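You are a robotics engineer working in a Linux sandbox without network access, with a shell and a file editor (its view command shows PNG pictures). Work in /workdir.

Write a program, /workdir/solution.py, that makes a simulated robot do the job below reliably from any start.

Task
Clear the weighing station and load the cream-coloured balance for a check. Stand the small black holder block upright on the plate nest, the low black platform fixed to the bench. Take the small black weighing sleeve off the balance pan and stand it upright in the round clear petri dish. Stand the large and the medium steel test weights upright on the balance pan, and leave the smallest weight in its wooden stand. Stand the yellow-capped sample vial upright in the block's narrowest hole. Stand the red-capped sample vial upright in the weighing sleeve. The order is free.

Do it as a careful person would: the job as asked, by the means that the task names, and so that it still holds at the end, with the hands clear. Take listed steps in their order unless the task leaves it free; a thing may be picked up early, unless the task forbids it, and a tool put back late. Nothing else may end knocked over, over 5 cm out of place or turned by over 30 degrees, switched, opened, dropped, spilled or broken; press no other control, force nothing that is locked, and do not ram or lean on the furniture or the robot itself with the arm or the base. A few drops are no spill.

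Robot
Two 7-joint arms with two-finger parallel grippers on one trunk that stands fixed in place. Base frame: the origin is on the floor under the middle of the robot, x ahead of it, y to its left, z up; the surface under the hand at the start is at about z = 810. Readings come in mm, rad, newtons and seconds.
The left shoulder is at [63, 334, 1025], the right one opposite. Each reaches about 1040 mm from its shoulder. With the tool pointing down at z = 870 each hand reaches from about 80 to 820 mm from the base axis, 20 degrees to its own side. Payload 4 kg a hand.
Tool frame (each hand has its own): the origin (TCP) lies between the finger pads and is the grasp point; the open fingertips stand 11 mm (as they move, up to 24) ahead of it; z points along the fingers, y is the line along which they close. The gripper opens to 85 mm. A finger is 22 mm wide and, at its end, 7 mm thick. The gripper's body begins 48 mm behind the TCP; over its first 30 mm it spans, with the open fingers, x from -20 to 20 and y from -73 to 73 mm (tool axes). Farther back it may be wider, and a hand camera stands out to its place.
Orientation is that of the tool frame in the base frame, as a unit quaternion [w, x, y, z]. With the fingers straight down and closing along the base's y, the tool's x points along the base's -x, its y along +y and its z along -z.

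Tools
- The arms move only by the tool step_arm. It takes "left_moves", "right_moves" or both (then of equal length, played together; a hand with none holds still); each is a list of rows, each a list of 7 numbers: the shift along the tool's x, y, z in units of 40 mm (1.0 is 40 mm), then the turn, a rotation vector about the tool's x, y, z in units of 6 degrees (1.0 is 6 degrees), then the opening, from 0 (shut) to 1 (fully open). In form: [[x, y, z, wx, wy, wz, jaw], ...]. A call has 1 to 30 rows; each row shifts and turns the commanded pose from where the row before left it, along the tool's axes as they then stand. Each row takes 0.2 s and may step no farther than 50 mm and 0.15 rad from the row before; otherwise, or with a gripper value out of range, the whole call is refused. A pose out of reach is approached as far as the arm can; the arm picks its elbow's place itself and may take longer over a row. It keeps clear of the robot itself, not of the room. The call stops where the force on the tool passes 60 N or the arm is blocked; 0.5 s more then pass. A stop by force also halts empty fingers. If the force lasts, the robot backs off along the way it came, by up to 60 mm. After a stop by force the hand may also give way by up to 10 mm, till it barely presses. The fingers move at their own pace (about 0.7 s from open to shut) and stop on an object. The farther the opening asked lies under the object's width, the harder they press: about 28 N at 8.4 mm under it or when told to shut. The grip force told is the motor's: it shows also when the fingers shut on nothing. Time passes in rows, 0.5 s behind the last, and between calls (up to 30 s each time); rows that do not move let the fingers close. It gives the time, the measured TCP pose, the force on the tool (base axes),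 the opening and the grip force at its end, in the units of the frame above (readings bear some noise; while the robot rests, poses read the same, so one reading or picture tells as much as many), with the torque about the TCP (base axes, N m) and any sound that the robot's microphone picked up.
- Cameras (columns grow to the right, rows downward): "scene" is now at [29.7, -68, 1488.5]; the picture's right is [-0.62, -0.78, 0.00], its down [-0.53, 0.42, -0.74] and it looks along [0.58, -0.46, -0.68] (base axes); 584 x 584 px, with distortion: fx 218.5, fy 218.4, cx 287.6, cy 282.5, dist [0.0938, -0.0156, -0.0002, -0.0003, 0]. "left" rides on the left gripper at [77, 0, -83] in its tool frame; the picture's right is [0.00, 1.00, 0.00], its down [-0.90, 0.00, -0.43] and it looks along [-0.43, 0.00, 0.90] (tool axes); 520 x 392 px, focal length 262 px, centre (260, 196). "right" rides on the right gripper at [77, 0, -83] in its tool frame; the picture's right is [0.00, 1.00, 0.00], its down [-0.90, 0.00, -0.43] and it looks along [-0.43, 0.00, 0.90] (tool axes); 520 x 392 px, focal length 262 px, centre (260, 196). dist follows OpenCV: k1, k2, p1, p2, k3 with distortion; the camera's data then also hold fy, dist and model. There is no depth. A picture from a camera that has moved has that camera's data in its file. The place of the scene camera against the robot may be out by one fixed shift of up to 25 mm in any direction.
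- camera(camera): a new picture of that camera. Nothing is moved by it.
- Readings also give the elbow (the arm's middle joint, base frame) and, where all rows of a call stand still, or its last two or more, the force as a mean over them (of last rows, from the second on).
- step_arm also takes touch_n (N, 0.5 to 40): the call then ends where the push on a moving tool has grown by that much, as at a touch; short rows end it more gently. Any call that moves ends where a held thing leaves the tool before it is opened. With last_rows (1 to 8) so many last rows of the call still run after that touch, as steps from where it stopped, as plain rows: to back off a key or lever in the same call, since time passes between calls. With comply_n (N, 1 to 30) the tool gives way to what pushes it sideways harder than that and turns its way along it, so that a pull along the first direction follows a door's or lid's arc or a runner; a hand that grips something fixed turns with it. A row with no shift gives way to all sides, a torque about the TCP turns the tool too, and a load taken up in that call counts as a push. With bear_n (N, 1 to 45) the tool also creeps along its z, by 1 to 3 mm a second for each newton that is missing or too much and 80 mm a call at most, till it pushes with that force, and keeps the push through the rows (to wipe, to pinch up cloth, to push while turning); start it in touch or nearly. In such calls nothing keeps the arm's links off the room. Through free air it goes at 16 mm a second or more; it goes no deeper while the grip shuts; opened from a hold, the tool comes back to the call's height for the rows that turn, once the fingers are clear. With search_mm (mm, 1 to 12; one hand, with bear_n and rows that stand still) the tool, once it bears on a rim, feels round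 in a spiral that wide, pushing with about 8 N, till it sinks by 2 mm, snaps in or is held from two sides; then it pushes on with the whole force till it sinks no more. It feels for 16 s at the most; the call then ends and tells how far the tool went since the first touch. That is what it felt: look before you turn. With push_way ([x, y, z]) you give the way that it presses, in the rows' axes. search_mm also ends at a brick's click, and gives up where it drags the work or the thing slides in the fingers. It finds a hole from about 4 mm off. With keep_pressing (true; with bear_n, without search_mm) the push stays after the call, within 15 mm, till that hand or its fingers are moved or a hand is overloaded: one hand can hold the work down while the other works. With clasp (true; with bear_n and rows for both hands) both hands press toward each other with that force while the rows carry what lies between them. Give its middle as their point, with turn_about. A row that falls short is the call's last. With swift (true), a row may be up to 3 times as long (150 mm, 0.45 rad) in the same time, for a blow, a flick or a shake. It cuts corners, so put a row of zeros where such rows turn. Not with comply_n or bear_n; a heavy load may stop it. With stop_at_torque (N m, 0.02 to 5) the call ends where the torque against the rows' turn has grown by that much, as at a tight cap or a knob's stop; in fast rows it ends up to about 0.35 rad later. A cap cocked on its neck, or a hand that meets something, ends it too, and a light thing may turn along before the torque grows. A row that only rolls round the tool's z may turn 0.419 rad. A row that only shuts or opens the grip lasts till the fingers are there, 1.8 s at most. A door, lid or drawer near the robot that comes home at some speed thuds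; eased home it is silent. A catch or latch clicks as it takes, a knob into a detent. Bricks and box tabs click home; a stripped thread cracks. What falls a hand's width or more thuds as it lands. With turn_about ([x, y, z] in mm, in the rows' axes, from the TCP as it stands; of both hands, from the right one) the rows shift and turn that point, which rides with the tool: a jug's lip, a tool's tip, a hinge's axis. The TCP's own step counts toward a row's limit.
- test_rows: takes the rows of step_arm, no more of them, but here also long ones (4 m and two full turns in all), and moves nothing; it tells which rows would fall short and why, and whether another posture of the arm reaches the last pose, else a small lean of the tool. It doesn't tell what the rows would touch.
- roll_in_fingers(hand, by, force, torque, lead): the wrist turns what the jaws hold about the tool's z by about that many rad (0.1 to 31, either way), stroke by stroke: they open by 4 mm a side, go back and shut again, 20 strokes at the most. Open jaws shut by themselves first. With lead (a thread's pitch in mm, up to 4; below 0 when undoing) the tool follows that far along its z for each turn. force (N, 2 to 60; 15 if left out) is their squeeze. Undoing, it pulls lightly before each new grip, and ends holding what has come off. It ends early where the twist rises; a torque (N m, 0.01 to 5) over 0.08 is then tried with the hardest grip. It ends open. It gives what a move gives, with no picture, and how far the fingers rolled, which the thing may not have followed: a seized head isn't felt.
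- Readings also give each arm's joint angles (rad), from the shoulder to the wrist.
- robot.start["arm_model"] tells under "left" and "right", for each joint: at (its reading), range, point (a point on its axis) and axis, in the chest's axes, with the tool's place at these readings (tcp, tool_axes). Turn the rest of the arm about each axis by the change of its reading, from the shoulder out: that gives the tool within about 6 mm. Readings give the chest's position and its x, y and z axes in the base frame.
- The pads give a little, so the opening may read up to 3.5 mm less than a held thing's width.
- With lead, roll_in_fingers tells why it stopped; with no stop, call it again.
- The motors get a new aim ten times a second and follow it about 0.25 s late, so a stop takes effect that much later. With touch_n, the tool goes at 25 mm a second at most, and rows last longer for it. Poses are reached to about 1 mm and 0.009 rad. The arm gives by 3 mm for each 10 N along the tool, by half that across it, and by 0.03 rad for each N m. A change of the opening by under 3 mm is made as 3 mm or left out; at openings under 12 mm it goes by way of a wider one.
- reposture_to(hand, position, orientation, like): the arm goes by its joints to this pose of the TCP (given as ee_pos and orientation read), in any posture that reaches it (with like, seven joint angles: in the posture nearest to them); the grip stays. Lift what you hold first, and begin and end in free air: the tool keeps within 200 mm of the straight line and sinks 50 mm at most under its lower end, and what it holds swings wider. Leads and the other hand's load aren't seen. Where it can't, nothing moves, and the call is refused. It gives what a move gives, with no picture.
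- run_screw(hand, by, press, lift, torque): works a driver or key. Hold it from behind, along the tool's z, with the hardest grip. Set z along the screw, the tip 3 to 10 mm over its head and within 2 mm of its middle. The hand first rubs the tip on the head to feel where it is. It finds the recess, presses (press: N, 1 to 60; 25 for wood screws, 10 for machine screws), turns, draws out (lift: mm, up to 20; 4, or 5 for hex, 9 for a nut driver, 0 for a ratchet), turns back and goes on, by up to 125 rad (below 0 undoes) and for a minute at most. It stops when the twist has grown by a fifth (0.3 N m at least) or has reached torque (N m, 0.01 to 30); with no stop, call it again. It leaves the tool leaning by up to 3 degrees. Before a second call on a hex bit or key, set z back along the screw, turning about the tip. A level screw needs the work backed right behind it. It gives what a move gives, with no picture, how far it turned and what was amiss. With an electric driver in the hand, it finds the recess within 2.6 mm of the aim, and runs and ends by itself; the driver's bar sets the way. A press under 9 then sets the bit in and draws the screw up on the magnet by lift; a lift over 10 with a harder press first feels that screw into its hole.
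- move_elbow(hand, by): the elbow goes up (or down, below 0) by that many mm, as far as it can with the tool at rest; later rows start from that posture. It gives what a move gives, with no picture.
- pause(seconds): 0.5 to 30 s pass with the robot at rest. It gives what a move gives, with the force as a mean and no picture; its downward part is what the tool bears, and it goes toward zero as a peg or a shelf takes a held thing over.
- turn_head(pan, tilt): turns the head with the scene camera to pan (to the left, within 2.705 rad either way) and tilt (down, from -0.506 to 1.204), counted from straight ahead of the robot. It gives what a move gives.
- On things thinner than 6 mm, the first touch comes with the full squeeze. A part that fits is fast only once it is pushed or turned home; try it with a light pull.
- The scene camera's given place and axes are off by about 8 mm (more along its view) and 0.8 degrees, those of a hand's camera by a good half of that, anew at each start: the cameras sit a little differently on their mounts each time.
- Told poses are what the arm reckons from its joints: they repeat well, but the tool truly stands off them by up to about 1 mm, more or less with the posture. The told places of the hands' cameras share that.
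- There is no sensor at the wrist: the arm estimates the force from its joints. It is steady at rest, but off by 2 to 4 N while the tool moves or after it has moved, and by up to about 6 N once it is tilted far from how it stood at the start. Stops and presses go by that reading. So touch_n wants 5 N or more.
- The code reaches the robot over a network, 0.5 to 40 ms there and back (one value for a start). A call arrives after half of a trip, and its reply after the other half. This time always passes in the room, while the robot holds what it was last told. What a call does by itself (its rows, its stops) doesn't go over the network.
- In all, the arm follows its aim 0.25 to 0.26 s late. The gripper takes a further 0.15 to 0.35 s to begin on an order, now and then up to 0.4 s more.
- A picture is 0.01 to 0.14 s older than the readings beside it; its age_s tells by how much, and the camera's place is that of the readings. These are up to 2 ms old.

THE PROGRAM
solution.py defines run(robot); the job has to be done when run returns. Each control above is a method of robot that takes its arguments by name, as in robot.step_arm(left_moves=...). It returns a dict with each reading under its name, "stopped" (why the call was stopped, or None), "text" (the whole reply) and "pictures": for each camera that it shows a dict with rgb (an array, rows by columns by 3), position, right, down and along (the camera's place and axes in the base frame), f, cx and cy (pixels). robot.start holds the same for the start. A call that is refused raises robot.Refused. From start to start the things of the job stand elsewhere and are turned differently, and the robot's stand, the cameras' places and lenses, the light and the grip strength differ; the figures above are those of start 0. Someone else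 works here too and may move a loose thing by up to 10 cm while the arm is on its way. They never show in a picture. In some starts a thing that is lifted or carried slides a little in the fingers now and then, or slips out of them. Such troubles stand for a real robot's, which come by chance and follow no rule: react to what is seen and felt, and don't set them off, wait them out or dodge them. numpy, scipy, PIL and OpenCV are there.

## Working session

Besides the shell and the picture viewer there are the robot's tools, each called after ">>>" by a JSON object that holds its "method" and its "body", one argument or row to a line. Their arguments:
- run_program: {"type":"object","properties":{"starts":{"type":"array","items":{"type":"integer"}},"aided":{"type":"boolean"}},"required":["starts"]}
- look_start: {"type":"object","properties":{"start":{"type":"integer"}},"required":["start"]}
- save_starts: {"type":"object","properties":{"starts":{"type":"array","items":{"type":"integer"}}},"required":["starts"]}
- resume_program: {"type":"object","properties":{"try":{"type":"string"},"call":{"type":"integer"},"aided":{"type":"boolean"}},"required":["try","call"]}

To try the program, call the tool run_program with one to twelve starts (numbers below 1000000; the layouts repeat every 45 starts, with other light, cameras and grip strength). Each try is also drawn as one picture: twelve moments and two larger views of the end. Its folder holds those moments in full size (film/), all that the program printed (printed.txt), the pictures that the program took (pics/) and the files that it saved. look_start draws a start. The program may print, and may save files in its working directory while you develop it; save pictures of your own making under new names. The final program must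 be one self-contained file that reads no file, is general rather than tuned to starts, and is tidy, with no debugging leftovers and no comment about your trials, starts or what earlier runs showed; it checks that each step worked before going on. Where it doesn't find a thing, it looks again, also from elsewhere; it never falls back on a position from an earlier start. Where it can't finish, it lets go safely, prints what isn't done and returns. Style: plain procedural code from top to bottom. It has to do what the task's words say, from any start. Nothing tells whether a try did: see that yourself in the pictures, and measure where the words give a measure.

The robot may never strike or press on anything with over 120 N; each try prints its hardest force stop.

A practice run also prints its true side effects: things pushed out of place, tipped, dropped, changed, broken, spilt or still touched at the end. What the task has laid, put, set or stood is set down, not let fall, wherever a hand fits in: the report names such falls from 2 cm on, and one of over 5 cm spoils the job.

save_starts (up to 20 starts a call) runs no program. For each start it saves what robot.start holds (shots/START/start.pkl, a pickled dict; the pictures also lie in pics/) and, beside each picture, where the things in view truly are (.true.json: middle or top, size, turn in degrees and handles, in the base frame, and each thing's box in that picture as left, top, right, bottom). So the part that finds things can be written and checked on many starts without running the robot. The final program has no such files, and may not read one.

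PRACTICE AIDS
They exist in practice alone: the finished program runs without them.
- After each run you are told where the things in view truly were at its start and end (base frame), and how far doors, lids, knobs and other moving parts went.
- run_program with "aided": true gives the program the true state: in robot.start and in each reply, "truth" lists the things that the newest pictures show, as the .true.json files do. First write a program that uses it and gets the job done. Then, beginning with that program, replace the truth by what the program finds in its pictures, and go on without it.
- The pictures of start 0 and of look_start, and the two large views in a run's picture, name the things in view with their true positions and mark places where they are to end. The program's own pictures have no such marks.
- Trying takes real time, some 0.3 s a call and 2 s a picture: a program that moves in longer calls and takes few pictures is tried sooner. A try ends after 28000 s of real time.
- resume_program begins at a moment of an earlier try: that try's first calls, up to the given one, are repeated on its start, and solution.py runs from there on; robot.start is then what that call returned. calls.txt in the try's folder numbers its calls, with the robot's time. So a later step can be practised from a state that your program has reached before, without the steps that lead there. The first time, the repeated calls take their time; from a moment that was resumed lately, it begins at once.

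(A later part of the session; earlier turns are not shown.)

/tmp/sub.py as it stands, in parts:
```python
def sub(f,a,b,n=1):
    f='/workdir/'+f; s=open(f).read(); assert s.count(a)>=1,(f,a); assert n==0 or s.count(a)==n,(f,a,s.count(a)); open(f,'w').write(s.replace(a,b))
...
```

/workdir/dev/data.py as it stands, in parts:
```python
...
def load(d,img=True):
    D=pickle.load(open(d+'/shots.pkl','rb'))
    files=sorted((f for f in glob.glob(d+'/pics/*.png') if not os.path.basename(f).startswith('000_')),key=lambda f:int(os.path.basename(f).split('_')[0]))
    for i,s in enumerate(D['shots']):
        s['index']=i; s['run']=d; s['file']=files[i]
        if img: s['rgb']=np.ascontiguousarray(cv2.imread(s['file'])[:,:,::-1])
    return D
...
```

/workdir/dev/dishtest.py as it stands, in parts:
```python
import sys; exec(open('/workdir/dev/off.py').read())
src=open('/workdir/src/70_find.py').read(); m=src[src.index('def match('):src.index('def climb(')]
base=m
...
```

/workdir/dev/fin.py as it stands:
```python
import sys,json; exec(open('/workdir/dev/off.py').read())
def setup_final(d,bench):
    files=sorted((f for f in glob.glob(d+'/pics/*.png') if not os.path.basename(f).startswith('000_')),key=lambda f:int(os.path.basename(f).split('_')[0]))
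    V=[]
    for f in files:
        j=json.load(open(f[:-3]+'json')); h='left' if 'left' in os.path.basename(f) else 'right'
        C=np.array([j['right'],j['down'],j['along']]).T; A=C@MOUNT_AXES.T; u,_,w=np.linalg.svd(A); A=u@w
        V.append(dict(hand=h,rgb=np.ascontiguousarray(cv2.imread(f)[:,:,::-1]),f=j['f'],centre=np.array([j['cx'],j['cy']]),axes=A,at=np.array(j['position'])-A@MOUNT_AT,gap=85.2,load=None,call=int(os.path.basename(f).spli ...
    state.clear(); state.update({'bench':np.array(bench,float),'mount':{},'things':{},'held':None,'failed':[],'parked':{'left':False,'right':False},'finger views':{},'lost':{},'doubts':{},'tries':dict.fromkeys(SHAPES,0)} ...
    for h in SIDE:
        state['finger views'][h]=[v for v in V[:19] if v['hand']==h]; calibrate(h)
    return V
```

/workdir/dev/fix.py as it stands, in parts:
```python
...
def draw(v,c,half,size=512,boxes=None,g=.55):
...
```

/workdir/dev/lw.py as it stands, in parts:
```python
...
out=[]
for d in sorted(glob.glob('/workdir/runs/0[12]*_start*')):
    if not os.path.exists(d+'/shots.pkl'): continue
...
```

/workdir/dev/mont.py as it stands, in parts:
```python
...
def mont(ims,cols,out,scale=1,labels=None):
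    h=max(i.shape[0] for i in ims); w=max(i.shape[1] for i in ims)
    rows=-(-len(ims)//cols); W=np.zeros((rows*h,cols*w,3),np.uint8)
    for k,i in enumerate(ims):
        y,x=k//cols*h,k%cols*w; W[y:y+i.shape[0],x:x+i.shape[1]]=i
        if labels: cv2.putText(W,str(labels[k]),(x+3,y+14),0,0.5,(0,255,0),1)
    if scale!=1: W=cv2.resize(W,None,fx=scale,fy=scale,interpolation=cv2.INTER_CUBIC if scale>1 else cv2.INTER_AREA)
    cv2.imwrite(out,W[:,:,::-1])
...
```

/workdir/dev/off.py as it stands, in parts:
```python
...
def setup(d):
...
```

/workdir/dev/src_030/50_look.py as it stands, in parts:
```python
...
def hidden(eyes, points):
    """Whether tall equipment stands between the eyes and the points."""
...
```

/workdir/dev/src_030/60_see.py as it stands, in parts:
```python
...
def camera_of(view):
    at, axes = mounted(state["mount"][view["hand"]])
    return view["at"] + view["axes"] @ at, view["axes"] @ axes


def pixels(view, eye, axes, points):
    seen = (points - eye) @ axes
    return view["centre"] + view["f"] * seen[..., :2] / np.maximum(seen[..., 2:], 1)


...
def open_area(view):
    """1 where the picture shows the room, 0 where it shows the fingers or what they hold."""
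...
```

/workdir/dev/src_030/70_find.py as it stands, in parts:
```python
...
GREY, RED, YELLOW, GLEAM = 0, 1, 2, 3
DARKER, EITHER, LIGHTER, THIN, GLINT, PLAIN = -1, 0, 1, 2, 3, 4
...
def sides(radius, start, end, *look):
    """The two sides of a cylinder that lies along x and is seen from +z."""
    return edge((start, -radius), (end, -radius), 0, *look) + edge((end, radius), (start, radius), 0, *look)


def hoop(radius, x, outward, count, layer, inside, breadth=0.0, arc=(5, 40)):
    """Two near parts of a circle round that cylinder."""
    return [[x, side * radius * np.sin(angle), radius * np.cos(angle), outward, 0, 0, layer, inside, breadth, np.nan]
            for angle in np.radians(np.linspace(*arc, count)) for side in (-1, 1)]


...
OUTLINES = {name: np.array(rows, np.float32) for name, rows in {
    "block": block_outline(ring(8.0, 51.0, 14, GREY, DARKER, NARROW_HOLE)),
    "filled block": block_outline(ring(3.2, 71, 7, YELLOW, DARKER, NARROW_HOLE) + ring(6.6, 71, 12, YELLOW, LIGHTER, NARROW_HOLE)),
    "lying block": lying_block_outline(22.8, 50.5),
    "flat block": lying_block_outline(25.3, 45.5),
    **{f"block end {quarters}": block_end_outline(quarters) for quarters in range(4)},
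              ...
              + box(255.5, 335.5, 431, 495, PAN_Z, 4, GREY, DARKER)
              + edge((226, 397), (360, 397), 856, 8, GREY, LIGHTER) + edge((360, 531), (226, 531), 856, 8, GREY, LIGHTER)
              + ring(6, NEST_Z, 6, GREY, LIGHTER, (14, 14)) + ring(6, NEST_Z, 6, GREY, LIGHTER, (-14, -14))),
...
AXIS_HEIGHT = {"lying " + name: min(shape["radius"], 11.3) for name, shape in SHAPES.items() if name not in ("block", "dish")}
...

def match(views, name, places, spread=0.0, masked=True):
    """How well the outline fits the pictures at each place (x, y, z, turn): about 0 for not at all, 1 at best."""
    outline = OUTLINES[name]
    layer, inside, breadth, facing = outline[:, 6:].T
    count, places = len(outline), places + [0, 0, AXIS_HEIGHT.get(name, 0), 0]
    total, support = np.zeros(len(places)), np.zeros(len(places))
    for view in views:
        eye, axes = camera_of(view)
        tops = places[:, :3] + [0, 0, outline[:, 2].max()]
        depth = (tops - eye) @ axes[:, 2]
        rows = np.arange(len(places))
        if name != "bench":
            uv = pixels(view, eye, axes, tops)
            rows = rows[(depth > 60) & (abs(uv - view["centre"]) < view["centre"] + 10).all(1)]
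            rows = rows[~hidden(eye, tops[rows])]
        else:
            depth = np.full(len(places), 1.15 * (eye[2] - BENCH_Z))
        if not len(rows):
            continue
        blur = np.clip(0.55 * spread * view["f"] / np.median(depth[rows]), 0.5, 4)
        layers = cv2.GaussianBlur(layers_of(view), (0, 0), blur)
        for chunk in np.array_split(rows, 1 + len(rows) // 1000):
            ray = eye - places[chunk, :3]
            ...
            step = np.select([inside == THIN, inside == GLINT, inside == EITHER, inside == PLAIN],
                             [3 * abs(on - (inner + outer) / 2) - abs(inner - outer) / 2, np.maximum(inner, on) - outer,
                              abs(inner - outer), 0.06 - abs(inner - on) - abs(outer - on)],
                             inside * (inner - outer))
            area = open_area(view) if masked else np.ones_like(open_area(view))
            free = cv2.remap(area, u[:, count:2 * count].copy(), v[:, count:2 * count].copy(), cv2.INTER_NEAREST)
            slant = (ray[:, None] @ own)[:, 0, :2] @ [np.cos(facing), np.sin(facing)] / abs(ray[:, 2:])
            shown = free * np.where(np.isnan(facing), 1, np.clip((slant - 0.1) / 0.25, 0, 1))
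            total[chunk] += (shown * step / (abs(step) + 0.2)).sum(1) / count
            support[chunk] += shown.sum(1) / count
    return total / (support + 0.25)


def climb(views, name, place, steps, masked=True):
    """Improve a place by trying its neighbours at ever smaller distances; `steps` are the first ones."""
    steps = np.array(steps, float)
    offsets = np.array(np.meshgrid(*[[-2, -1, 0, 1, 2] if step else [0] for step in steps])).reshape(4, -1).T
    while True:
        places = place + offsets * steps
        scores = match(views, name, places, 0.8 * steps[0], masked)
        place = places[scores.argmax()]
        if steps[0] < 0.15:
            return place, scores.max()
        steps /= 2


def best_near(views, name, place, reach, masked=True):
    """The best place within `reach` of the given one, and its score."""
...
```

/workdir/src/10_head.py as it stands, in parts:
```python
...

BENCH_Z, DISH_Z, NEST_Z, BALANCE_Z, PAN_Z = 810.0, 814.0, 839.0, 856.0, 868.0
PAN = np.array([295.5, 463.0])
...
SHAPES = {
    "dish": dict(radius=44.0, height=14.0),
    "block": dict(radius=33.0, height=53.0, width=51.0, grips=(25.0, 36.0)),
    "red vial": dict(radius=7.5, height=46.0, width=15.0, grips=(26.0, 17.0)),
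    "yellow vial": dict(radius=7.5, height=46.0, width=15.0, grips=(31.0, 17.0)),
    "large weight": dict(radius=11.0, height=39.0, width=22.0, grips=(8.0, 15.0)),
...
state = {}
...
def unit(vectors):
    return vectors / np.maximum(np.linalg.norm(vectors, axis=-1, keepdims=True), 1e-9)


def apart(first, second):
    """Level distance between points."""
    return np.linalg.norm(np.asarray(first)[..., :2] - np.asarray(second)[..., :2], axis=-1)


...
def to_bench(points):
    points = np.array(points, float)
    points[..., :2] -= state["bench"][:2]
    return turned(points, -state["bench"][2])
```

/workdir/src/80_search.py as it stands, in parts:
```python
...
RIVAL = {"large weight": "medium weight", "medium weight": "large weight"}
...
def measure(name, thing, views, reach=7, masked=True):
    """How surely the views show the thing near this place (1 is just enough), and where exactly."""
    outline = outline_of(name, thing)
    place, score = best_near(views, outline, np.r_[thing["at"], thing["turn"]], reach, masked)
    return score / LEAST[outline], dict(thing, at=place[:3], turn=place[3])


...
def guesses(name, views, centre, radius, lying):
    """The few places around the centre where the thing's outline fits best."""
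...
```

```bash
cd /workdir && cat dev/exp_lay.py; cat dev/fix.py; cat dev/rect.py | head -40; cat dev/mont.py
```

```text
_find_everything = find_everything
def find_everything():
    _find_everything(); seed = int(abs(state["bench"][0]) + abs(state["bench"][1]) + abs(state["things"]["dish"]["at"][0])); rng = np.random.default_rng(seed)
    for name in ["block"] + [LAY[i] for i in rng.permutation(len(LAY))[:2]]:
        if name not in state["things"]: continue
        G = [dict(g, place_tilt=g["tilt"] - 90, final=False) for g in picks(name, state["things"][name]) if 54 <= g["tilt"] <= 70]
        if not G: continue
        r, hh = SHAPES[name]["radius"], SHAPES[name]["height"]
        for g in G: g["place_hold"] = g["hold"] + axes_of(0, g["tilt"]).T @ [0, 0, hh / 2] + axes_of(0, g["place_tilt"]).T @ [0, 0, -r - 12]
        free = free_spots(name, from_bench([100, 280, 0])); plan = best_place(name, G, list(free[rng.permutation(min(len(free), 24))[:2]]))
        if not np.isfinite(plan["cost"]) or not pick_up(name, plan): note("skip", name); continue
        h = plan["hand"]; place = plan["place"] + [0, 0, 0, rng.uniform(-90, 90), 0]
        if strain(h, place) > 0.9 or clearance(h, place[None], 30)[0] < 3: place = plan["place"]
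        if not travel(h, shifted(place, 25)): note("no way", name)
        touch_down(h, place[2] - 30); set_fingers(h, plan["gap"]); state["held"] = None; move(h, shifted(pose_now(h), 35), step=8)
        v = look(h); t = min([t for t in v["truth"] if t["name"] == KEY[name]], key=lambda t: apart(t.get("centre", t.get("top")), v["at"]))
        note("laid", name, t); p = np.array(t.get("centre", t.get("top")), float)
        state["things"][name] = dict(at=np.r_[p[:2], BENCH_Z], turn=0, lying=True); forget(name); find_lost()
LAY = ["sleeve", "red vial", "yellow vial", "large weight", "medium weight"]
exec(open('/workdir/dev/off.py').read())
def draw(v,c,half,size=512,boxes=None,g=.55):
    eye,axes=camera_of(v); c=from_bench(c); uv=pixels(v,eye,axes,c); k=size/2/(half*v['f']/((c-eye)@axes[:,2]))
    im=cv2.warpAffine(v['rgb'],np.array([[k,0,size/2-k*uv[0]],[0,k,size/2-k*uv[1]]]),(size,size),flags=cv2.INTER_CUBIC); im=(255*(im/255.)**g).astype(np.uint8)
    Q=lambda p: tuple(np.round(((pixels(v,eye,axes,from_bench(p))-uv)*k+size/2)*4).astype(int).tolist())
    for i,(x0,x1,y0,y1,t) in enumerate(boxes if boxes is not None else []):
        C=[(x0,y0),(x1,y0),(x1,y1),(x0,y1)]; col=[(255,0,0),(0,255,0),(0,255,255),(255,255,0),(255,0,255),(255,128,0)][i%6]
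        for a,b in zip(C,C[1:]+C[:1]): cv2.line(im,Q([*a,t]),Q([*b,t]),col,1,cv2.LINE_AA,2)
    cv2.putText(im,str(to_bench(eye).round().astype(int).tolist()),(5,size-6),0,.45,(255,255,0))
    return im
import numpy as np,cv2,pickle,sys
sys.path.insert(0,'/workdir/dev')
from ba import fix
from mont import mont
def proj(p,x,P):
    c,R=fix(p,x); q=(P-c)@R
    return np.stack([p['cx']+p['f']*q[...,0]/q[...,2],p['cy']+p['f']*q[...,1]/q[...,2]],-1)
def rect(p,x,axis,val,ur,vr,s=2,grid=20,g=0.75,org=(0,0,0)):
    u=np.arange(ur[0],ur[1],1/s); v=np.arange(vr[1],vr[0],-1/s); U,V=np.meshgrid(u,v); W=np.full_like(U,val)
    P=np.stack({'x':[W,U,V],'y':[U,W,V],'z':[U,V,W]}[axis],-1)+org
    uv=proj(p,x,P).astype(np.float32)
    im=cv2.remap((255*(p['rgb']/255.)**g).astype(np.uint8),uv[...,0],uv[...,1],cv2.INTER_CUBIC); o=im.copy()
    for a in range(-2000,2000,grid):
        if ur[0]<a<ur[1]: X=int((a-ur[0])*s); cv2.line(o,(X,0),(X,9999),(0,255,255)); 
        if vr[0]<a<vr[1]: Y=int((vr[1]-a)*s); cv2.line(o,(0,Y),(9999,Y),(0,255,255))
    im=cv2.addWeighted(im,.78,o,.22,0)
    for a in range(-2000,2000,grid*2):
        if ur[0]<a<ur[1]: X=int((a-ur[0])*s); cv2.putText(im,str(a),(X-12,im.shape[0]-4),0,.38,(255,0,0))
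        if vr[0]<a<vr[1]: Y=int((vr[1]-a)*s); cv2.putText(im,str(a),(0,Y+4),0,.38,(255,0,0))
    return im
import sys,pickle,numpy as np,cv2
def mont(ims,cols,out,scale=1,labels=None):
    h=max(i.shape[0] for i in ims); w=max(i.shape[1] for i in ims)
    rows=-(-len(ims)//cols); W=np.zeros((rows*h,cols*w,3),np.uint8)
    for k,i in enumerate(ims):
        y,x=k//cols*h,k%cols*w; W[y:y+i.shape[0],x:x+i.shape[1]]=i
        if labels: cv2.putText(W,str(labels[k]),(x+3,y+14),0,0.5,(0,255,0),1)
    if scale!=1: W=cv2.resize(W,None,fx=scale,fy=scale,interpolation=cv2.INTER_CUBIC if scale>1 else cv2.INTER_AREA)
    cv2.imwrite(out,W[:,:,::-1])
if __name__=='__main__':
    L=pickle.load(open(sys.argv[1],'rb')); idx=eval(sys.argv[2]); g=float(sys.argv[5]) if len(sys.argv)>5 else 1
    mont([(255*(L[i]['rgb']/255.)**g).astype(np.uint8) for i in idx],int(sys.argv[3]),'/tmp/m.png',float(sys.argv[4]),list(idx))
```

```bash
cd /workdir && cat > /tmp/t2.py <<'E'
exec(open('/workdir/dev/fin.py').read()); s=open('/workdir/dev/fix.py').read(); exec(s[s.index('def draw'):])
V=setup_final('runs/042_start45035',[751,-261,45])
B=[(224,366,397,531,856),(224,366,397,531,846),(255.5,335.5,431,495,868),(195,226,392,534,860)]
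mont([draw(V[i],[262,463,850],105,boxes=B,g=.8) for i in (53,54,55,56,83,120)],3,'/tmp/m.png',1)
E
python3 /tmp/t2.py
```

```text
(no output)
```

View /tmp/m.png

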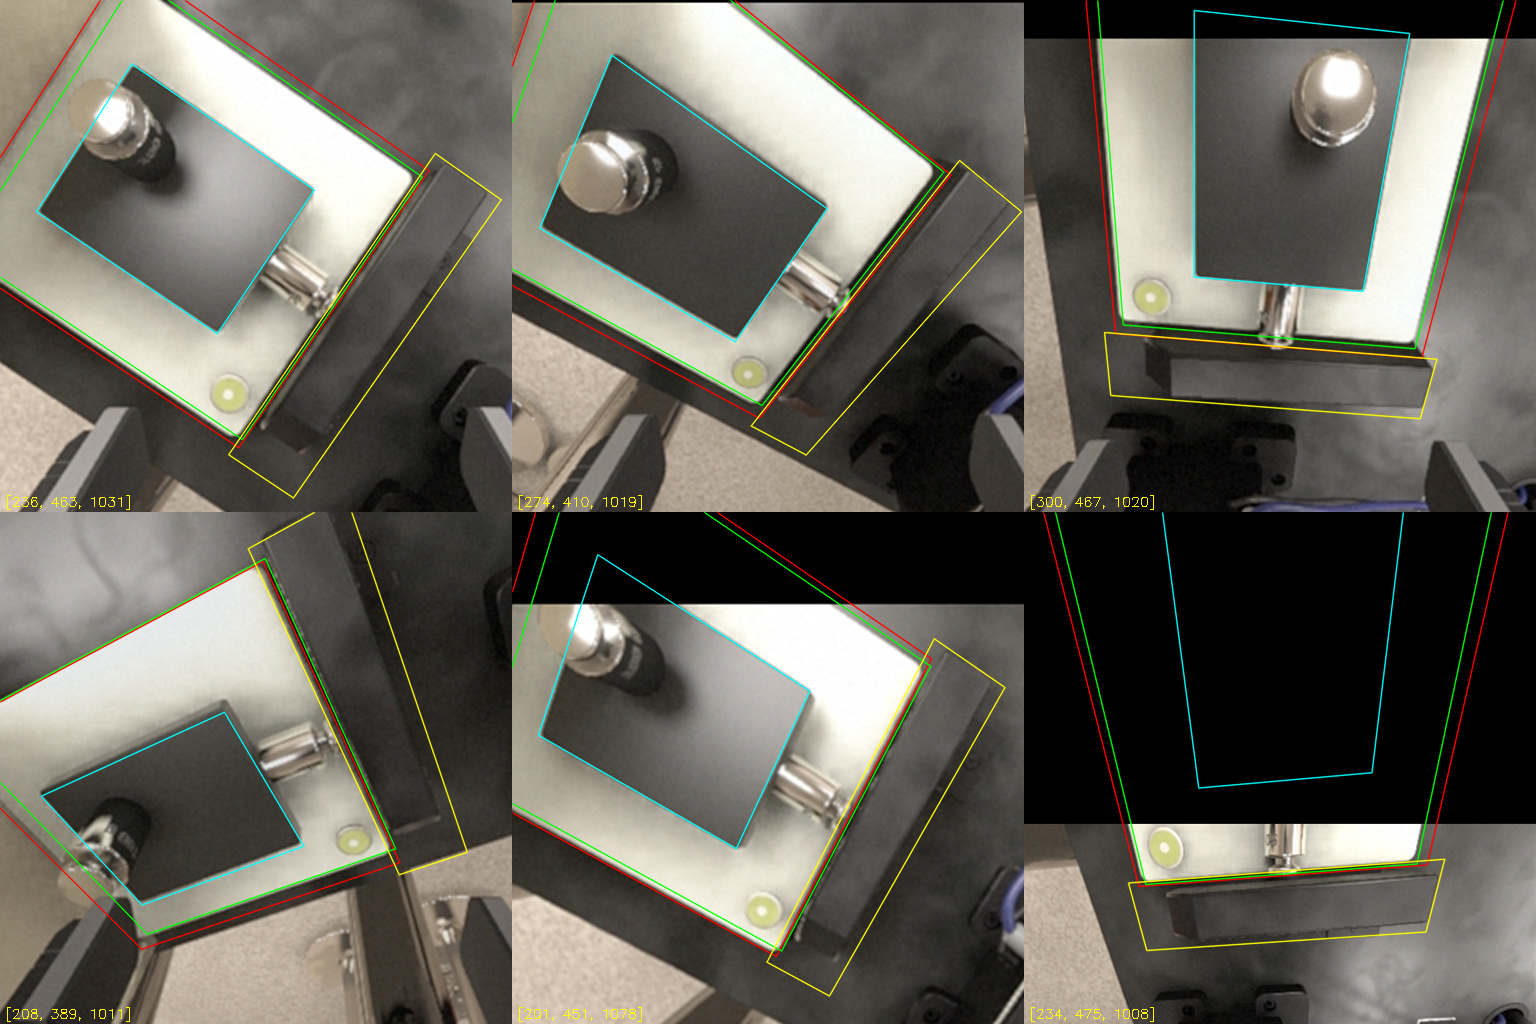

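```bash
cd /workdir && python3 - <<'E'
exec(open('dev/sub.py').read())
E
cat dev/sub.py; sed -i 's/NEST_Z, BALANCE_Z, PAN_Z = 810.0, 814.0, 839.0, 856.0, 868.0/NEST_Z, BALANCE_Z, PAN_Z = 810.0, 814.0, 839.0, 846.0, 868.0/' src/10_head.py; sed -i 's/edge((226, 397), (360, 397), 856, 8, GREY, LIGHTER) + edge((360, 531), (226, 531), 856, 8, GREY, LIGHTER)/edge((226, 397), (360, 397), BALANCE_Z, 8, GREY, LIGHTER) + edge((360, 531), (226, 531), BALANCE_Z, 8, GREY, LIGHTER)/' src/70_find.py; grep -n "BALANCE_Z\|856" src/*.py
sed -i 's#/workdir/runs/0\[12\]\*_start\*#/workdir/runs/0[1234]*_start*#' dev/lw.py; python3 dev/lw.py; echo; timeout 550 python3 dev/lw2.py
```

```text
def sub(f,a,b,n=1):
    f='/workdir/'+f; s=open(f).read(); assert s.count(a)>=1,(f,a); assert n==0 or s.count(a)==n,(f,a,s.count(a)); open(f,'w').write(s.replace(a,b))
def span(f,a,b,new):
    f='/workdir/'+f; s=open(f).read(); i=s.index(a); j=s.index(b,i) if b else len(s); open(f,'w').write(s[:i]+new+s[j:])
H,R,P,M,L,S,F,Q,J=['src/'+n+'.py' for n in '10_head 20_room 30_plan 40_move 50_look 60_see 70_find 80_search 90_job'.split()]
src/10_head.py:24:BENCH_Z, DISH_Z, NEST_Z, BALANCE_Z, PAN_Z = 810.0, 814.0, 839.0, 846.0, 868.0
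src/10_head.py:41:    [224, 366, 395, 531, 0, BALANCE_Z],
src/20_room.py:174:    points[~np.isin(points[:, 2], [BENCH_Z, NEST_Z, BALANCE_Z, PAN_Z]), 2] = np.nan
src/70_find.py:109:              + edge((226, 397), (360, 397), BALANCE_Z, 8, GREY, LIGHTER) + edge((360, 531), (226, 531), BALANCE_Z, 8, GREY, LIGHTER)
015_start11 med 819.0 12; 015_start23 med 819.0 21; 015_start6 lar 821.0 29; 015_start6 med 819.0 21; 016_start29 med 819.0 21; 019_start12 med 819.0 7; 019_start4 med 819.0 16; 019_start4 lar 821.0 12; 019_start4 med 876.0 14; 027_start19 med 819.0 8; 027_start19 med 819.0 8; 027_start2 lar 821.0 12; 027_start2 lar 821.0 6; 027_start2 lar 821.0 6; 027_start6 lar 821.0 6; 028_start19 lar 821.0 6; 028_start42 med 819.0 6; 029_start11 med 819.0 7; 029_start5 lar 821.0 6; 029_start5 lar 821.0 9; 029_start5 lar 821.0 8; 029_start5 lar 821.0 7; 030_start73 lar 821.0 6; 030_start73 lar 821.0 7; 031_start80 lar 821.0 6; 038_start7677 med 819.0 16; 038_start7677 med 819.0 7; 039_start119 med 819.0 6; 039_start119 med 819.0 6; 039_start119 med 819.0 7; 039_start4329 med 819.0 6; 039_start4329 med 819.0 7; 039_start92 lar 821.0 6; 
015_start11 medium weight 138 8 1.01
015_start23 medium weight 156 8 1.22
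015_start6 large weight 345 16 1.47
015_start6 medium weight 279 8 1.13
016_start29 medium weight 105 8 1.41
019_start12 medium weight 195 7 1.04
019_start4 medium weight 189 8 0.89
019_start4 large weight 216 7 0.92
019_start4 medium weight 216 3 1.12
027_start19 medium weight 327 8 1.03
027_start19 medium weight 315 4 1.08
027_start2 large weight 354 9 1.13
027_start2 large weight 51 6 1.17
027_start2 large weight 195 6 1.15
027_start6 large weight 186 6 1.23
028_start19 large weight 339 6 1.05
028_start42 medium weight 318 6 1.08
029_start11 medium weight 75 7 1.10
029_start5 large weight 183 6 1.17
029_start5 large weight 210 9 1.06
029_start5 large weight 69 8 0.94
029_start5 large weight 135 6 1.31
030_start73 large weight 78 6 1.26
030_start73 large weight 255 7 1.13
031_start80 large weight 105 6 1.32
038_start7677 medium weight 312 10 1.38
038_start7677 medium weight 159 6 1.39
039_start119 medium weight 117 5 1.53
039_start119 medium weight 189 6 1.11
039_start119 medium weight 189 7 1.03
039_start4329 medium weight 120 5 1.33
039_start4329 medium weight 123 7 1.28
039_start92 large weight 114 6 1.23
```

View /tmp/m.png

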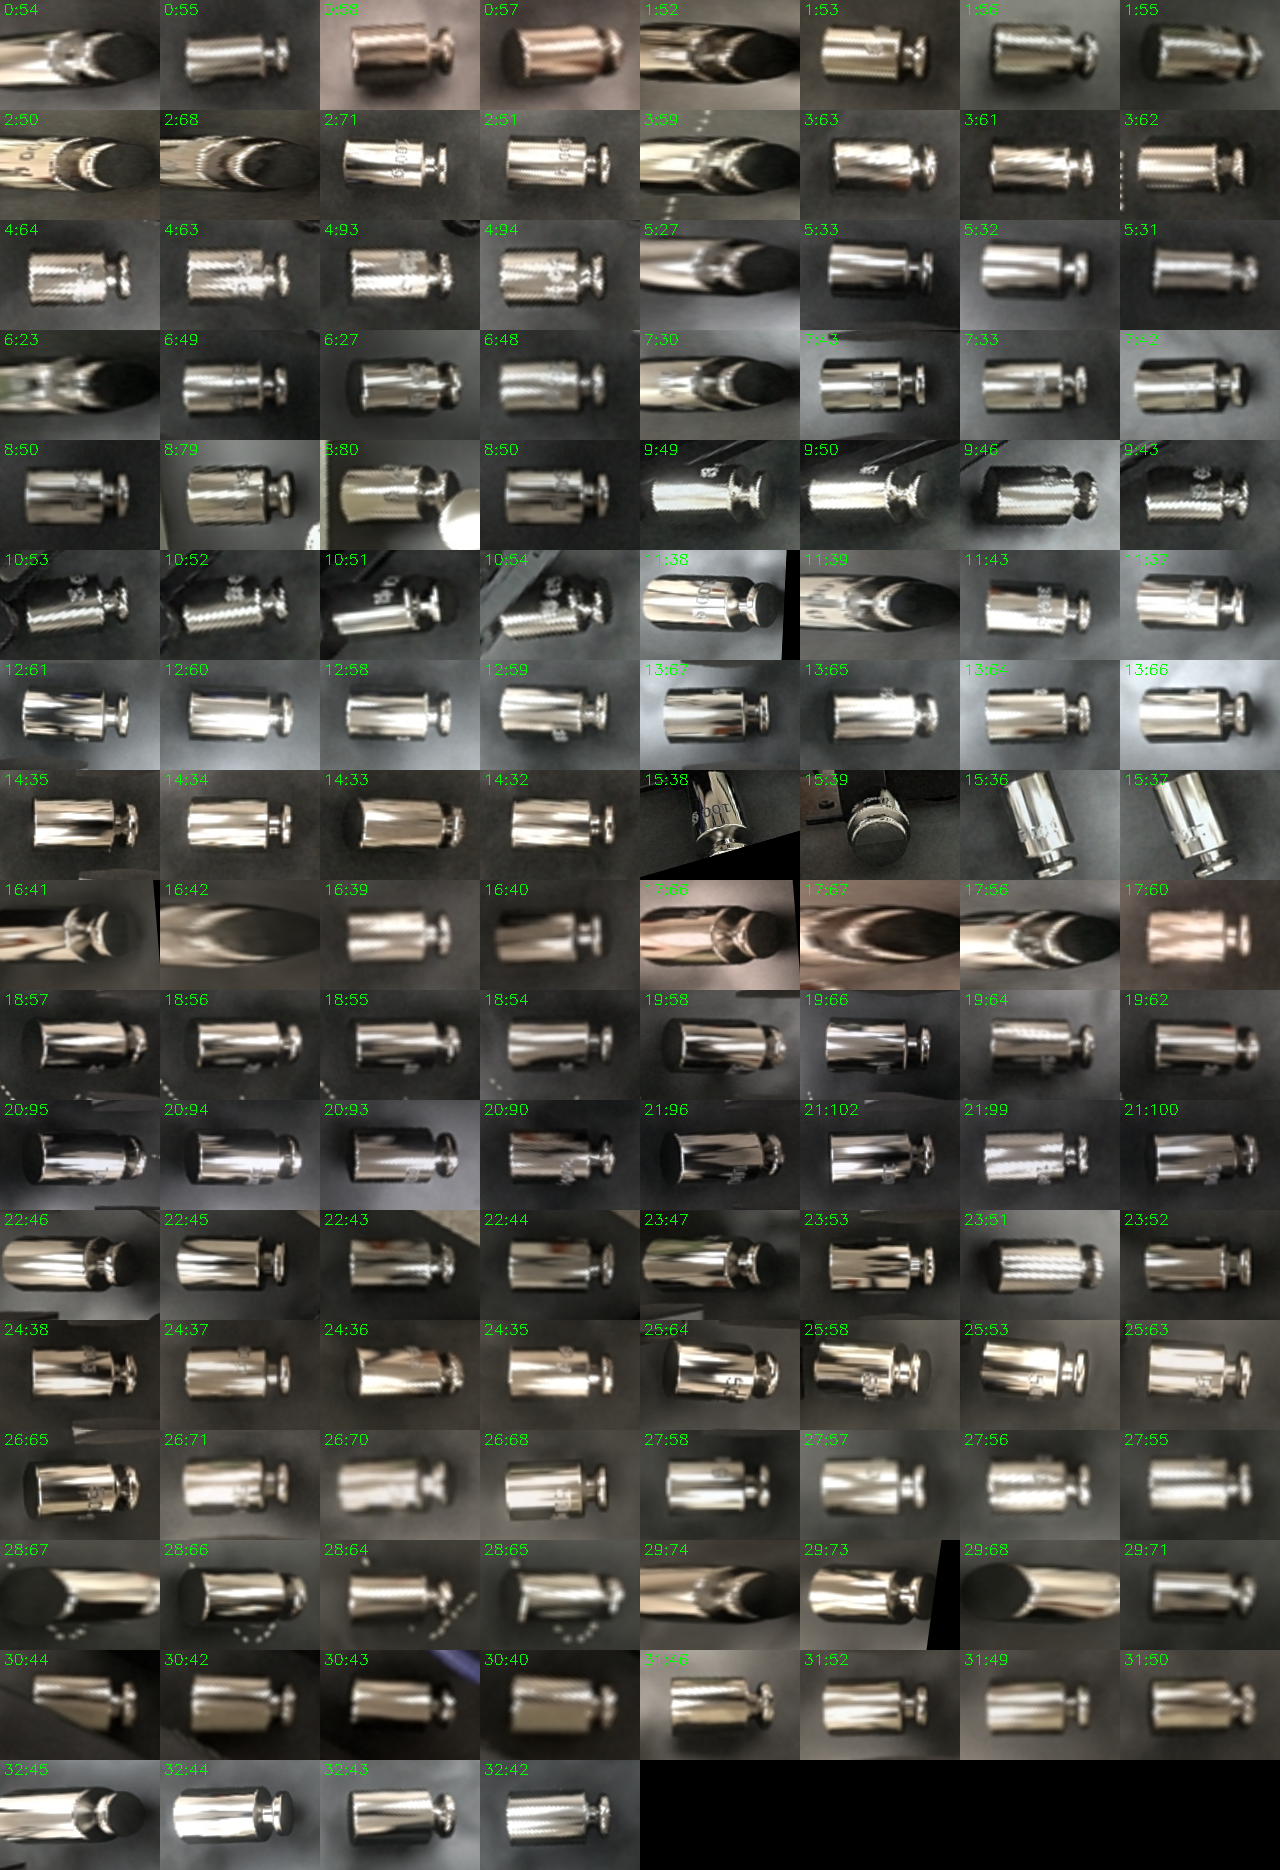

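```bash
cd /workdir && cat > dev/lneg.py <<'E'
exec(open('/workdir/dev/fin.py').read())
def aim(v):
    e,a=camera_of(v); r=a@unit(np.array([0,-.1,1])); return e+r*(830-e[2])/r[2]
def pack(v): 
    e,a=camera_of(v); return dict(rgb=v['rgb'],f=v['f'],centre=v['centre'],eye=e,cam=a,open=open_area(v).astype(np.uint8))
out=[]
def scan(V,lo,hi,true,tag):
    i=lo
    while i<hi-1:
        p,q=aim(V[i]),aim(V[i+1])
        if apart(p,q)>45 or V[i]['gap']<84 or V[i+1]['gap']<84 or np.linalg.norm(camera_of(V[i])[0]-p)>290: i+=1; continue
        W=V[i:i+2]
        for n in RIVAL:
            G=[measure(n,t,W,3) for t in guesses(n,W,(p+q)/2,60,True)[:4]]
            G=[g for g in G if g[0]>0.8 and all(apart(g[1]['at'],t)>22 for t in true(V[i]))]
            for s,t in sorted(G,key=lambda g:-g[0])[:2]:
                out.append(dict(tag=tag,i=i,n=n,p=t['at'],turn=t['turn'],s=s,bench=state['bench'],views=[pack(w) for w in W],first=[pack(w) for w in V[7:19] if (abs(pixels(w,*camera_of(w),t['at'])-w['centre'])<w['centre']).all()] if s>1 else []))
                print(tag,i,n[:3],round(s,2),to_bench(t['at']).round(),flush=True) if s>1.05 else None
        for w in W: w.pop('layers',None)
        i+=2
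for a in sys.argv[1:]:
    if a=='a': scan(setup_final('runs/042_start45028',[822,-190,45]),41,203,lambda v:[[313,123],[722,353]],'45028')
    elif a=='b': scan(setup_final('runs/042_start45035',[751,-261,45]),51,185,lambda v:[[594,234],[652,282]],'45035')
    else:
        V=setup(a); scan(V,19,len(V),lambda v:[t['centre'] for t in v['truth'] if 'gram' in t['name'] and 'centre' in t],a[-9:])
pickle.dump(out,open('/tmp/neg_%s.pkl'%sys.argv[1][-5:],'wb')); print(len(out))
E
for d in runs/0[34]*; do n=$(ls $d/pics | wc -l); [ $n -gt 230 ] && echo $d $n; done
(timeout 560 python3 dev/lneg.py a > /tmp/na.txt 2>&1 &) ; timeout 560 python3 dev/lneg.py b > /tmp/nb.txt 2>&1; sleep 45; cat /tmp/na.txt /tmp/nb.txt
```

```text
runs/032_start8788 538
runs/033_start8788 1100
runs/038_start4329 378
runs/040_start20030 292
runs/041_start20046 280
runs/042_start45028 432
runs/042_start45035 384
45028 107 med 1.1 [ 76. 277. 810.]
45028 119 med 1.1 [325. 415. 846.]
45028 119 med 1.05 [333. 415. 846.]
45028 139 med 1.08 [ 87. 280. 810.]
45028 139 med 1.05 [102. 296. 810.]
45028 143 med 1.19 [ 78. 276. 810.]
45028 143 med 1.08 [ 77. 274. 810.]
89
45035 73 lar 1.12 [-11. 167. 810.]
45035 73 med 1.08 [-12. 163. 810.]
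45035 101 med 1.1 [-21. 165. 810.]
45035 101 med 1.08 [-21. 164. 810.]
45035 103 med 1.28 [ 83. 278. 810.]
45035 109 med 1.15 [-11. 162. 810.]
45035 111 lar 1.14 [-11. 168. 810.]
45035 111 med 1.11 [-15. 165. 810.]
45035 121 med 1.15 [ 78. 278. 810.]
45035 121 med 1.05 [ 78. 275. 810.]
45035 139 med 1.05 [-258.  -89.  810.]
45035 147 med 1.06 [104. 293. 810.]
45035 151 med 1.1 [ 85. 279. 810.]
45035 159 lar 1.09 [ 20. 212. 810.]
45035 169 med 1.11 [ 195. -191.  810.]
45035 173 lar 1.05 [ 189. -189.  810.]
45035 173 med 1.17 [ 195. -191.  810.]
110ls: cannot access 'runs/035_start7677/pics': No such file or directory
```

```bash
cd /workdir && (timeout 500 python3 dev/lneg.py runs/032_start8788 runs/038_start4329 > /tmp/na.txt 2>&1 &) ; timeout 500 python3 dev/lneg.py runs/040_start20030 runs/041_start20046 runs/033_start8788 > /tmp/nb.txt 2>&1; cat /tmp/na.txt /tmp/nb.txt; ls -la /tmp/neg_*
```

```text
Traceback (most recent call last):
  File "/workdir/dev/lneg.py", line 25, in <module>
    V=setup(a); scan(V,19,len(V),lambda v:[t['centre'] for t in v['truth'] if 'gram' in t['name'] and 'centre' in t],a[-9:])
  File "<string>", line 28, in setup
  File "/workdir/dev/data.py", line 3, in load
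    D=pickle.load(open(d+'/shots.pkl','rb'))
                  ~~~~^^^^^^^^^^^^^^^^^^^^^
FileNotFoundError: [Errno 2] No such file or directory: 'runs/032_start8788/shots.pkl'
tart20030 87 lar 1.14 [-12. 159. 810.]
tart20030 87 med 1.06 [-14. 159. 810.]
tart20030 101 lar 1.19 [ 112. -263.  810.]
tart20030 101 lar 1.12 [ 124. -193.  810.]
tart20030 101 med 1.31 [ 113. -270.  810.]
tart20030 101 med 1.13 [ 189. -194.  810.]
tart20030 103 lar 1.17 [ 112. -263.  810.]
tart20030 103 lar 1.14 [ 121. -282.  810.]
tart20030 103 med 1.32 [ 112. -270.  810.]
tart20030 103 med 1.18 [ 118. -283.  810.]
tart20046 55 med 1.13 [ 76. 275. 810.]
tart20046 135 lar 1.19 [273. 505. 846.]
start8788 89 med 1.22 [103. 291. 810.]
start8788 89 med 1.1 [ 84. 275. 810.]
start8788 119 med 1.11 [103. 291. 810.]
start8788 139 med 1.29 [-15. 157. 810.]
start8788 139 med 1.16 [-14. 157. 810.]
start8788 143 med 1.28 [ 80. 276. 810.]
start8788 143 med 1.13 [ 79. 275. 810.]
start8788 147 med 1.2 [ 79. 276. 810.]
start8788 147 med 1.09 [ 78. 275. 810.]
start8788 149 med 1.26 [ 81. 276. 810.]
start8788 149 med 1.08 [ 80. 276. 810.]
start8788 153 lar 1.06 [250. 504. 846.]
start8788 185 lar 1.08 [-18. 163. 810.]
start8788 185 med 1.24 [-16. 157. 810.]
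start8788 185 med 1.1 [-12. 158. 810.]
start8788 197 lar 1.14 [ 129. -193.  810.]
start8788 197 lar 1.14 [ 129. -190.  810.]
start8788 197 med 1.15 [ 124. -194.  810.]
start8788 201 lar 1.14 [ 129. -190.  810.]
start8788 201 lar 1.09 [ 129. -194.  810.]
start8788 201 med 1.17 [ 124. -193.  810.]
start8788 215 med 1.15 [103. 291. 810.]
start8788 215 med 1.06 [101. 287. 810.]
start8788 217 med 1.11 [103. 290. 810.]
start8788 217 med 1.07 [100. 286. 810.]
start8788 235 lar 1.09 [250. 505. 846.]
start8788 235 med 1.14 [256. 510. 846.]
203
-rw-r--r-- 1 agent agent 259919025 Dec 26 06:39 /tmp/neg_20030.pkl
-rw-r--r-- 1 agent agent  94452807 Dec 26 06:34 /tmp/neg_a.pkl
-rw-r--r-- 1 agent agent 128531019 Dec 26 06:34 /tmp/neg_b.pkl
```

```bash
cd /workdir && cat > dev/lset.py <<'E'
exec(open('/workdir/dev/fin.py').read())
def crop(v,p,k=90):
    if 'eye' not in v:
        e,a=camera_of(v); v=dict(rgb=v['rgb'],f=v['f'],centre=v['centre'],eye=e,cam=a,open=open_area(v))
    u=pixels(v,v['eye'],v['cam'],p).round().astype(int); x0,y0=max(u[0]-k,0),max(u[1]-k,0)
    return dict(rgb=v['rgb'][y0:max(u[1]+k,2),x0:max(u[0]+k,2)].copy(),open=v['open'][y0:max(u[1]+k,2),x0:max(u[0]+k,2)].astype(np.uint8),f=v['f'],centre=v['centre']-[x0,y0],eye=v['eye'],cam=v['cam'])
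POS=[]; cur=None
def add(tag,n,p,turn,W,w):
    W=[v for v in W if v['gap']>84 and unit(camera_of(v)[0]-p)[2]>0.6 and 140<np.linalg.norm(camera_of(v)[0]-p)<300]
    for a,b in zip(W,W[1:]):
        s,t=max((measure(n,dict(at=p,turn=turn+d,lying=True),[a,b],3) for d in (-8,0,8)),key=lambda x:x[0])
        POS.append(dict(tag=tag,n=n,p=t['at'],turn=t['turn'],s=s,w=w/(len(W)-1),views=[crop(v,p) for v in (a,b)])); print('%.2f'%s,end=' ')
    print(tag,n,flush=True)
for k,e in enumerate(pickle.load(open('/workdir/dev/lw.pkl','rb'))):
    if k==15: continue
    if e['d']!=cur: V=setup(e['d']); cur=e['d']
    add('%d'%k,e['n'],e['p'],e['turn'],[V[i] for i in e['idx']],1)
V=setup_final('runs/042_start45028',[822,-190,45]); add('edge','large weight',np.array([313,123,810.]),120,[V[i] for i in [*range(41,51),*range(87,93)]],6)
V=setup_final('runs/042_start45035',[751,-261,45]); add('white','medium weight',np.array([594.5,234.5,846.]),225,[V[i] for i in [*range(51,61),83,84,85,86,87,88]],6)
NEG=[]
for f in glob.glob('/tmp/neg_*.pkl'):
    for e in pickle.load(open(f,'rb')):
        e['views']=[crop(v,e['p']) for v in e['views']]; e['first']=[crop(v,e['p'],50) for v in e['first']]; NEG.append(e)
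pickle.dump((POS,NEG),open('/workdir/dev/lset.pkl','wb')); print(len(POS),len(NEG))
E
python3 dev/lset.py
```

```text
1.85 1.68 1.14 0.98 1.47 0 medium weight
1.95 1.75 1.32 1.43 1.91 1 medium weight
1.96 2.02 1.80 1.86 2.02 1.98 1.93 2.01 2.04 2.03 2.14 2 large weight
1.64 1.89 1.94 1.82 1.69 3 medium weight
2.11 2.11 1.99 2.12 2.06 4 medium weight
1.76 1.72 1.67 5 medium weight
1.17 1.15 1.40 6 medium weight
1.58 1.56 1.68 7 large weight
1.99 8 medium weight
1.54 1.33 9 medium weight
1.64 1.43 1.47 10 medium weight
1.60 1.40 1.61 1.74 1.62 1.53 11 large weight
1.43 1.49 1.71 12 large weight
1.82 1.51 1.74 13 large weight
2.02 2.00 1.94 14 large weight
1.84 1.95 1.94 16 medium weight
2.16 1.97 2.04 17 medium weight
1.75 1.64 1.66 18 large weight
1.60 1.62 1.59 1.66 1.32 19 large weight
1.46 1.56 1.59 1.73 1.42 20 large weight
1.86 1.83 1.80 21 large weight
1.76 1.75 1.85 22 large weight
1.74 1.79 1.73 23 large weight
1.90 2.04 1.93 24 large weight
1.78 2.10 1.98 2.00 2.02 25 medium weight
1.95 1.86 26 medium weight
2.13 27 medium weight
1.52 1.39 1.72 28 medium weight
1.69 1.64 1.67 29 medium weight
1.73 1.74 1.86 30 medium weight
1.70 1.68 1.71 31 medium weight
1.67 1.76 1.63 32 large weight
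1.34 1.34 1.08 1.23 1.56 1.24 1.29 1.46 1.18 0.97 1.09 1.12 1.16 1.17 1.18 edge large weight
1.39 1.38 1.30 1.41 1.38 1.18 1.19 1.38 1.37 1.18 1.15 1.08 1.37 1.43 1.41 white medium weight
145 402
```

```bash
cd /workdir && cat > dev/llearn.py <<'E'
exec(open('/workdir/dev/off.py').read())
import itertools
POS,NEG=pickle.load(open('/workdir/dev/lset.pkl','rb'))
camera_of=lambda v:(v['eye'],v['cam']); open_area=lambda v:v['open'].astype(np.float32)
src=open('/workdir/src/70_find.py').read(); m=src[src.index('def match('):src.index('def climb(')]
m=m.replace('rows = rows[(depth > 60) & (abs(uv - view["centre"]) < view["centre"] + 10).all(1)]','').replace('rows = rows[~hidden(eye, tops[rows])]','')
exec(m); exec(m.replace('def match(','def rowwise(').replace('np.zeros(len(places)), np.zeros(len(places))','np.zeros((len(places),count)), np.zeros((len(places),count))').replace('.sum(1) / count','').replace('return total / (support + 0.25)','return total / (len(views) + 0.25)'))
N={GREY:'GREY',RED:'RED',YELLOW:'YELLOW',GLEAM:'GLEAM'}; MN={DARKER:'DARKER',EITHER:'EITHER',LIGHTER:'LIGHTER',THIN:'THIN',GLINT:'GLINT',PLAIN:'PLAIN'}
looks=[(l,k) for l in (GREY,GLEAM) for k in (DARKER,EITHER,LIGHTER,THIN,GLINT,PLAIN)]+[(YELLOW,PLAIN)]
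G=[]
for (l,k) in looks:
    for b in (0,1.8,3.5):
        for (x0,x1),rs in (((-.5,.2),(.15,.4,.65,.85,1.0,1.15)),((.26,.36),(.2,.35,.5,.7,.9)),((.38,.5),(.2,.5,.7,.85,1)),((.55,.65),(.3,)),((-.7,-.55),(.5,.9))):
            G+=[f"sides({r} * radius, {x0} * height, {x1} * height, 2, {N[l]}, {MN[k]}, {b})" for r in rs]
        for r,xs in ((1,(-.54,-.5,-.46,-.33,-.2,-.05,.1,.2,.24,.28)),(.8,(.26,.3,.34,.38,.42,.46,.5,.54)),(.45,(.28,.32,.36))):
            G+=[f"hoop({r} * radius, {x} * height, 1, 2, {N[l]}, {MN[k]}, {b}, {arc})" for x in xs for arc in ((6,22),(32,55))]
def rows(gs,n): return np.array([r for g in gs for r in eval(g,globals(),SHAPES[n])],np.float32)
for n in RIVAL: OUTLINES['all '+n]=rows(G,n); AXIS_HEIGHT['all '+n]=AXIS_HEIGHT['lying '+n]
def feat(e,pl): return rowwise(e['views'],'all '+e['n'],np.array(pl,float).reshape(-1,4),0.1).reshape(-1,len(G),4).mean(2).astype(np.float32)
def use(gs):
    for n in RIVAL: OUTLINES['lying '+n]=rows(gs,n)
def local(e): return best_near(e['views'],'lying '+e['n'],np.r_[e['p'],e['turn']],2)
def mine(e):
    o=np.arange(-9,10,3.); P=np.r_[e['p'],0]+np.array(np.meshgrid(o,o,[0],np.arange(0,360,15.))).reshape(4,-1).T
    s=match(e['views'],'lying '+e['n'],P,3.2); P=P[np.argsort(-s)[:2]]
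    return max([best_near(e['views'],'lying '+e['n'],p,3) for p in P]+[local(e)],key=lambda x:x[1])
def report(tag):
    A=[local(e) for e in POS]; B=[mine(e) for e in NEG]; a=np.array([x[1] for x in A]); b=np.array([x[1] for x in B])
    hard=np.array([e['tag'] in('edge','white') for e in POS])
    print(tag,'pos',np.percentile(a[~hard],[0,3,10,50])*10,'hard',np.percentile(a[hard],[0,10,50])*10,'neg',np.percentile(b,[50,90,99,100])*10,flush=True)
    return A,B
if __name__=='__main__':
    K=int(sys.argv[1]); rng=np.random.default_rng(0)
    A,B=report('old'); XN=[]; WN=[]; w=np.array([e['w'] for e in POS]); w/=w.sum(); sel=[]
    for it in range(5):
        XP=np.vstack([feat(e,x[0]) for e,x in zip(POS,A)]); XN+=[feat(e,x[0]) for e,x in zip(NEG,B)]
        for e,x in zip(POS,A):
            if rng.random()<.3:
                pl=x[0]+[0,0,0,rng.choice([180,180,35,-35,90])]; XN.append(feat(e,best_near(e['views'],'lying '+e['n'],pl,4)[0]))
        X=np.vstack(XN); T=0.025
        def loss(p,q): # soft worst-case margin
            return T*np.log((w[:,None]*np.exp(-p/T)).sum(0))+T*np.log(np.exp(q/T).mean(0))
        def best(rest):
            k=len(rest)+1; L=loss((XP[:,rest].sum(1,keepdims=True)+XP)/k,(X[:,rest].sum(1,keepdims=True)+X)/k); return int(L.argmin()),L.min()
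        while len(sel)<K: sel.append(best(sel)[0])
        for _ in range(4):
            for j in range(K): sel[j],L=best(sel[:j]+sel[j+1:])
        use([G[i] for i in sel]); A,B=report('it%d %.3f'%(it,L))
    for g in sorted(G[i] for i in sel): print(g)
    pickle.dump([G[i] for i in sel],open('/tmp/sel%d.pkl'%K,'wb'))
E
(timeout 570 python3 dev/llearn.py 10 > /tmp/l10.txt 2>&1 &); timeout 570 python3 dev/llearn.py 16; cat /tmp/l10.txt
```

```text
old pos [2.34 2.96 3.44 4.17] hard [2.33 2.62 3.03] neg [2.24 2.68 3.06 3.16]
it0 -0.204 pos [3.93 4.24 4.46 4.84] hard [3.81 4.07 4.47] neg [2.8  3.6  4.02 4.11]
it1 -0.210 pos [3.73 4.18 4.65 5.05] hard [3.98 4.12 4.45] neg [2.4  2.92 3.2  3.42]
it2 -0.209 pos [4.19 4.59 4.98 5.51] hard [4.11 4.45 4.79] neg [2.7  3.2  3.38 3.55]
it3 -0.223 pos [4.2  4.61 4.96 5.41] hard [4.46 4.48 4.71] neg [2.51 3.12 3.57 3.73]
it4 -0.218 pos [4.44 4.6  5.02 5.46] hard [4.38 4.54 4.8 ] neg [2.58 3.22 3.52 3.86]
hoop(0.8 * radius, 0.26 * height, 1, 2, GLEAM, THIN, 1.8, (6, 22))
hoop(0.8 * radius, 0.26 * height, 1, 2, GREY, GLINT, 1.8, (32, 55))
hoop(0.8 * radius, 0.38 * height, 1, 2, GREY, DARKER, 0, (6, 22))
hoop(0.8 * radius, 0.42 * height, 1, 2, GLEAM, THIN, 1.8, (6, 22))
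hoop(0.8 * radius, 0.42 * height, 1, 2, GLEAM, THIN, 1.8, (6, 22))
hoop(0.8 * radius, 0.42 * height, 1, 2, GREY, THIN, 1.8, (32, 55))
hoop(1 * radius, -0.33 * height, 1, 2, GREY, PLAIN, 1.8, (6, 22))
hoop(1 * radius, -0.5 * height, 1, 2, GREY, DARKER, 3.5, (6, 22))
hoop(1 * radius, -0.54 * height, 1, 2, GREY, THIN, 1.8, (6, 22))
hoop(1 * radius, -0.54 * height, 1, 2, GREY, THIN, 1.8, (6, 22))
sides(0.2 * radius, 0.26 * height, 0.36 * height, 2, GREY, LIGHTER, 1.8)
sides(0.65 * radius, -0.5 * height, 0.2 * height, 2, GREY, GLINT, 1.8)
sides(0.85 * radius, -0.5 * height, 0.2 * height, 2, GREY, THIN, 1.8)
sides(0.85 * radius, -0.5 * height, 0.2 * height, 2, GREY, THIN, 1.8)
sides(0.85 * radius, -0.5 * height, 0.2 * height, 2, GREY, THIN, 1.8)
sides(1.0 * radius, -0.5 * height, 0.2 * height, 2, GREY, THIN, 1.8)
old pos [2.34 2.96 3.44 4.17] hard [2.33 2.62 3.03] neg [2.24 2.68 3.06 3.16]
it0 -0.199 pos [4.16 4.65 4.96 5.49] hard [4.47 4.78 5.05] neg [3.16 3.97 4.33 4.72]
it1 -0.190 pos [3.39 3.6  3.99 4.47] hard [3.23 3.57 3.94] neg [2.14 2.62 3.12 3.32]
it2 -0.198 pos [4.23 4.48 4.84 5.32] hard [3.92 4.27 4.8 ] neg [2.81 3.39 3.88 4.06]
it3 -0.182 pos [3.6  4.03 4.36 4.75] hard [3.91 4.05 4.37] neg [2.45 3.01 3.36 3.5 ]
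it4 -0.185 pos [3.75 4.12 4.46 4.82] hard [3.85 4.11 4.41] neg [2.39 3.01 3.38 3.53]
hoop(0.8 * radius, 0.38 * height, 1, 2, GREY, DARKER, 0, (32, 55))
hoop(0.8 * radius, 0.42 * height, 1, 2, GLEAM, THIN, 1.8, (6, 22))
hoop(0.8 * radius, 0.42 * height, 1, 2, GLEAM, THIN, 1.8, (6, 22))
hoop(1 * radius, -0.2 * height, 1, 2, GREY, PLAIN, 3.5, (6, 22))
hoop(1 * radius, -0.5 * height, 1, 2, GREY, EITHER, 0, (32, 55))
hoop(1 * radius, -0.54 * height, 1, 2, GREY, DARKER, 1.8, (6, 22))
hoop(1 * radius, 0.2 * height, 1, 2, GREY, THIN, 1.8, (6, 22))
sides(0.15 * radius, -0.5 * height, 0.2 * height, 2, GLEAM, THIN, 3.5)
sides(0.65 * radius, -0.5 * height, 0.2 * height, 2, GREY, THIN, 1.8)
sides(1.0 * radius, -0.5 * height, 0.2 * height, 2, GREY, THIN, 1.8)
```

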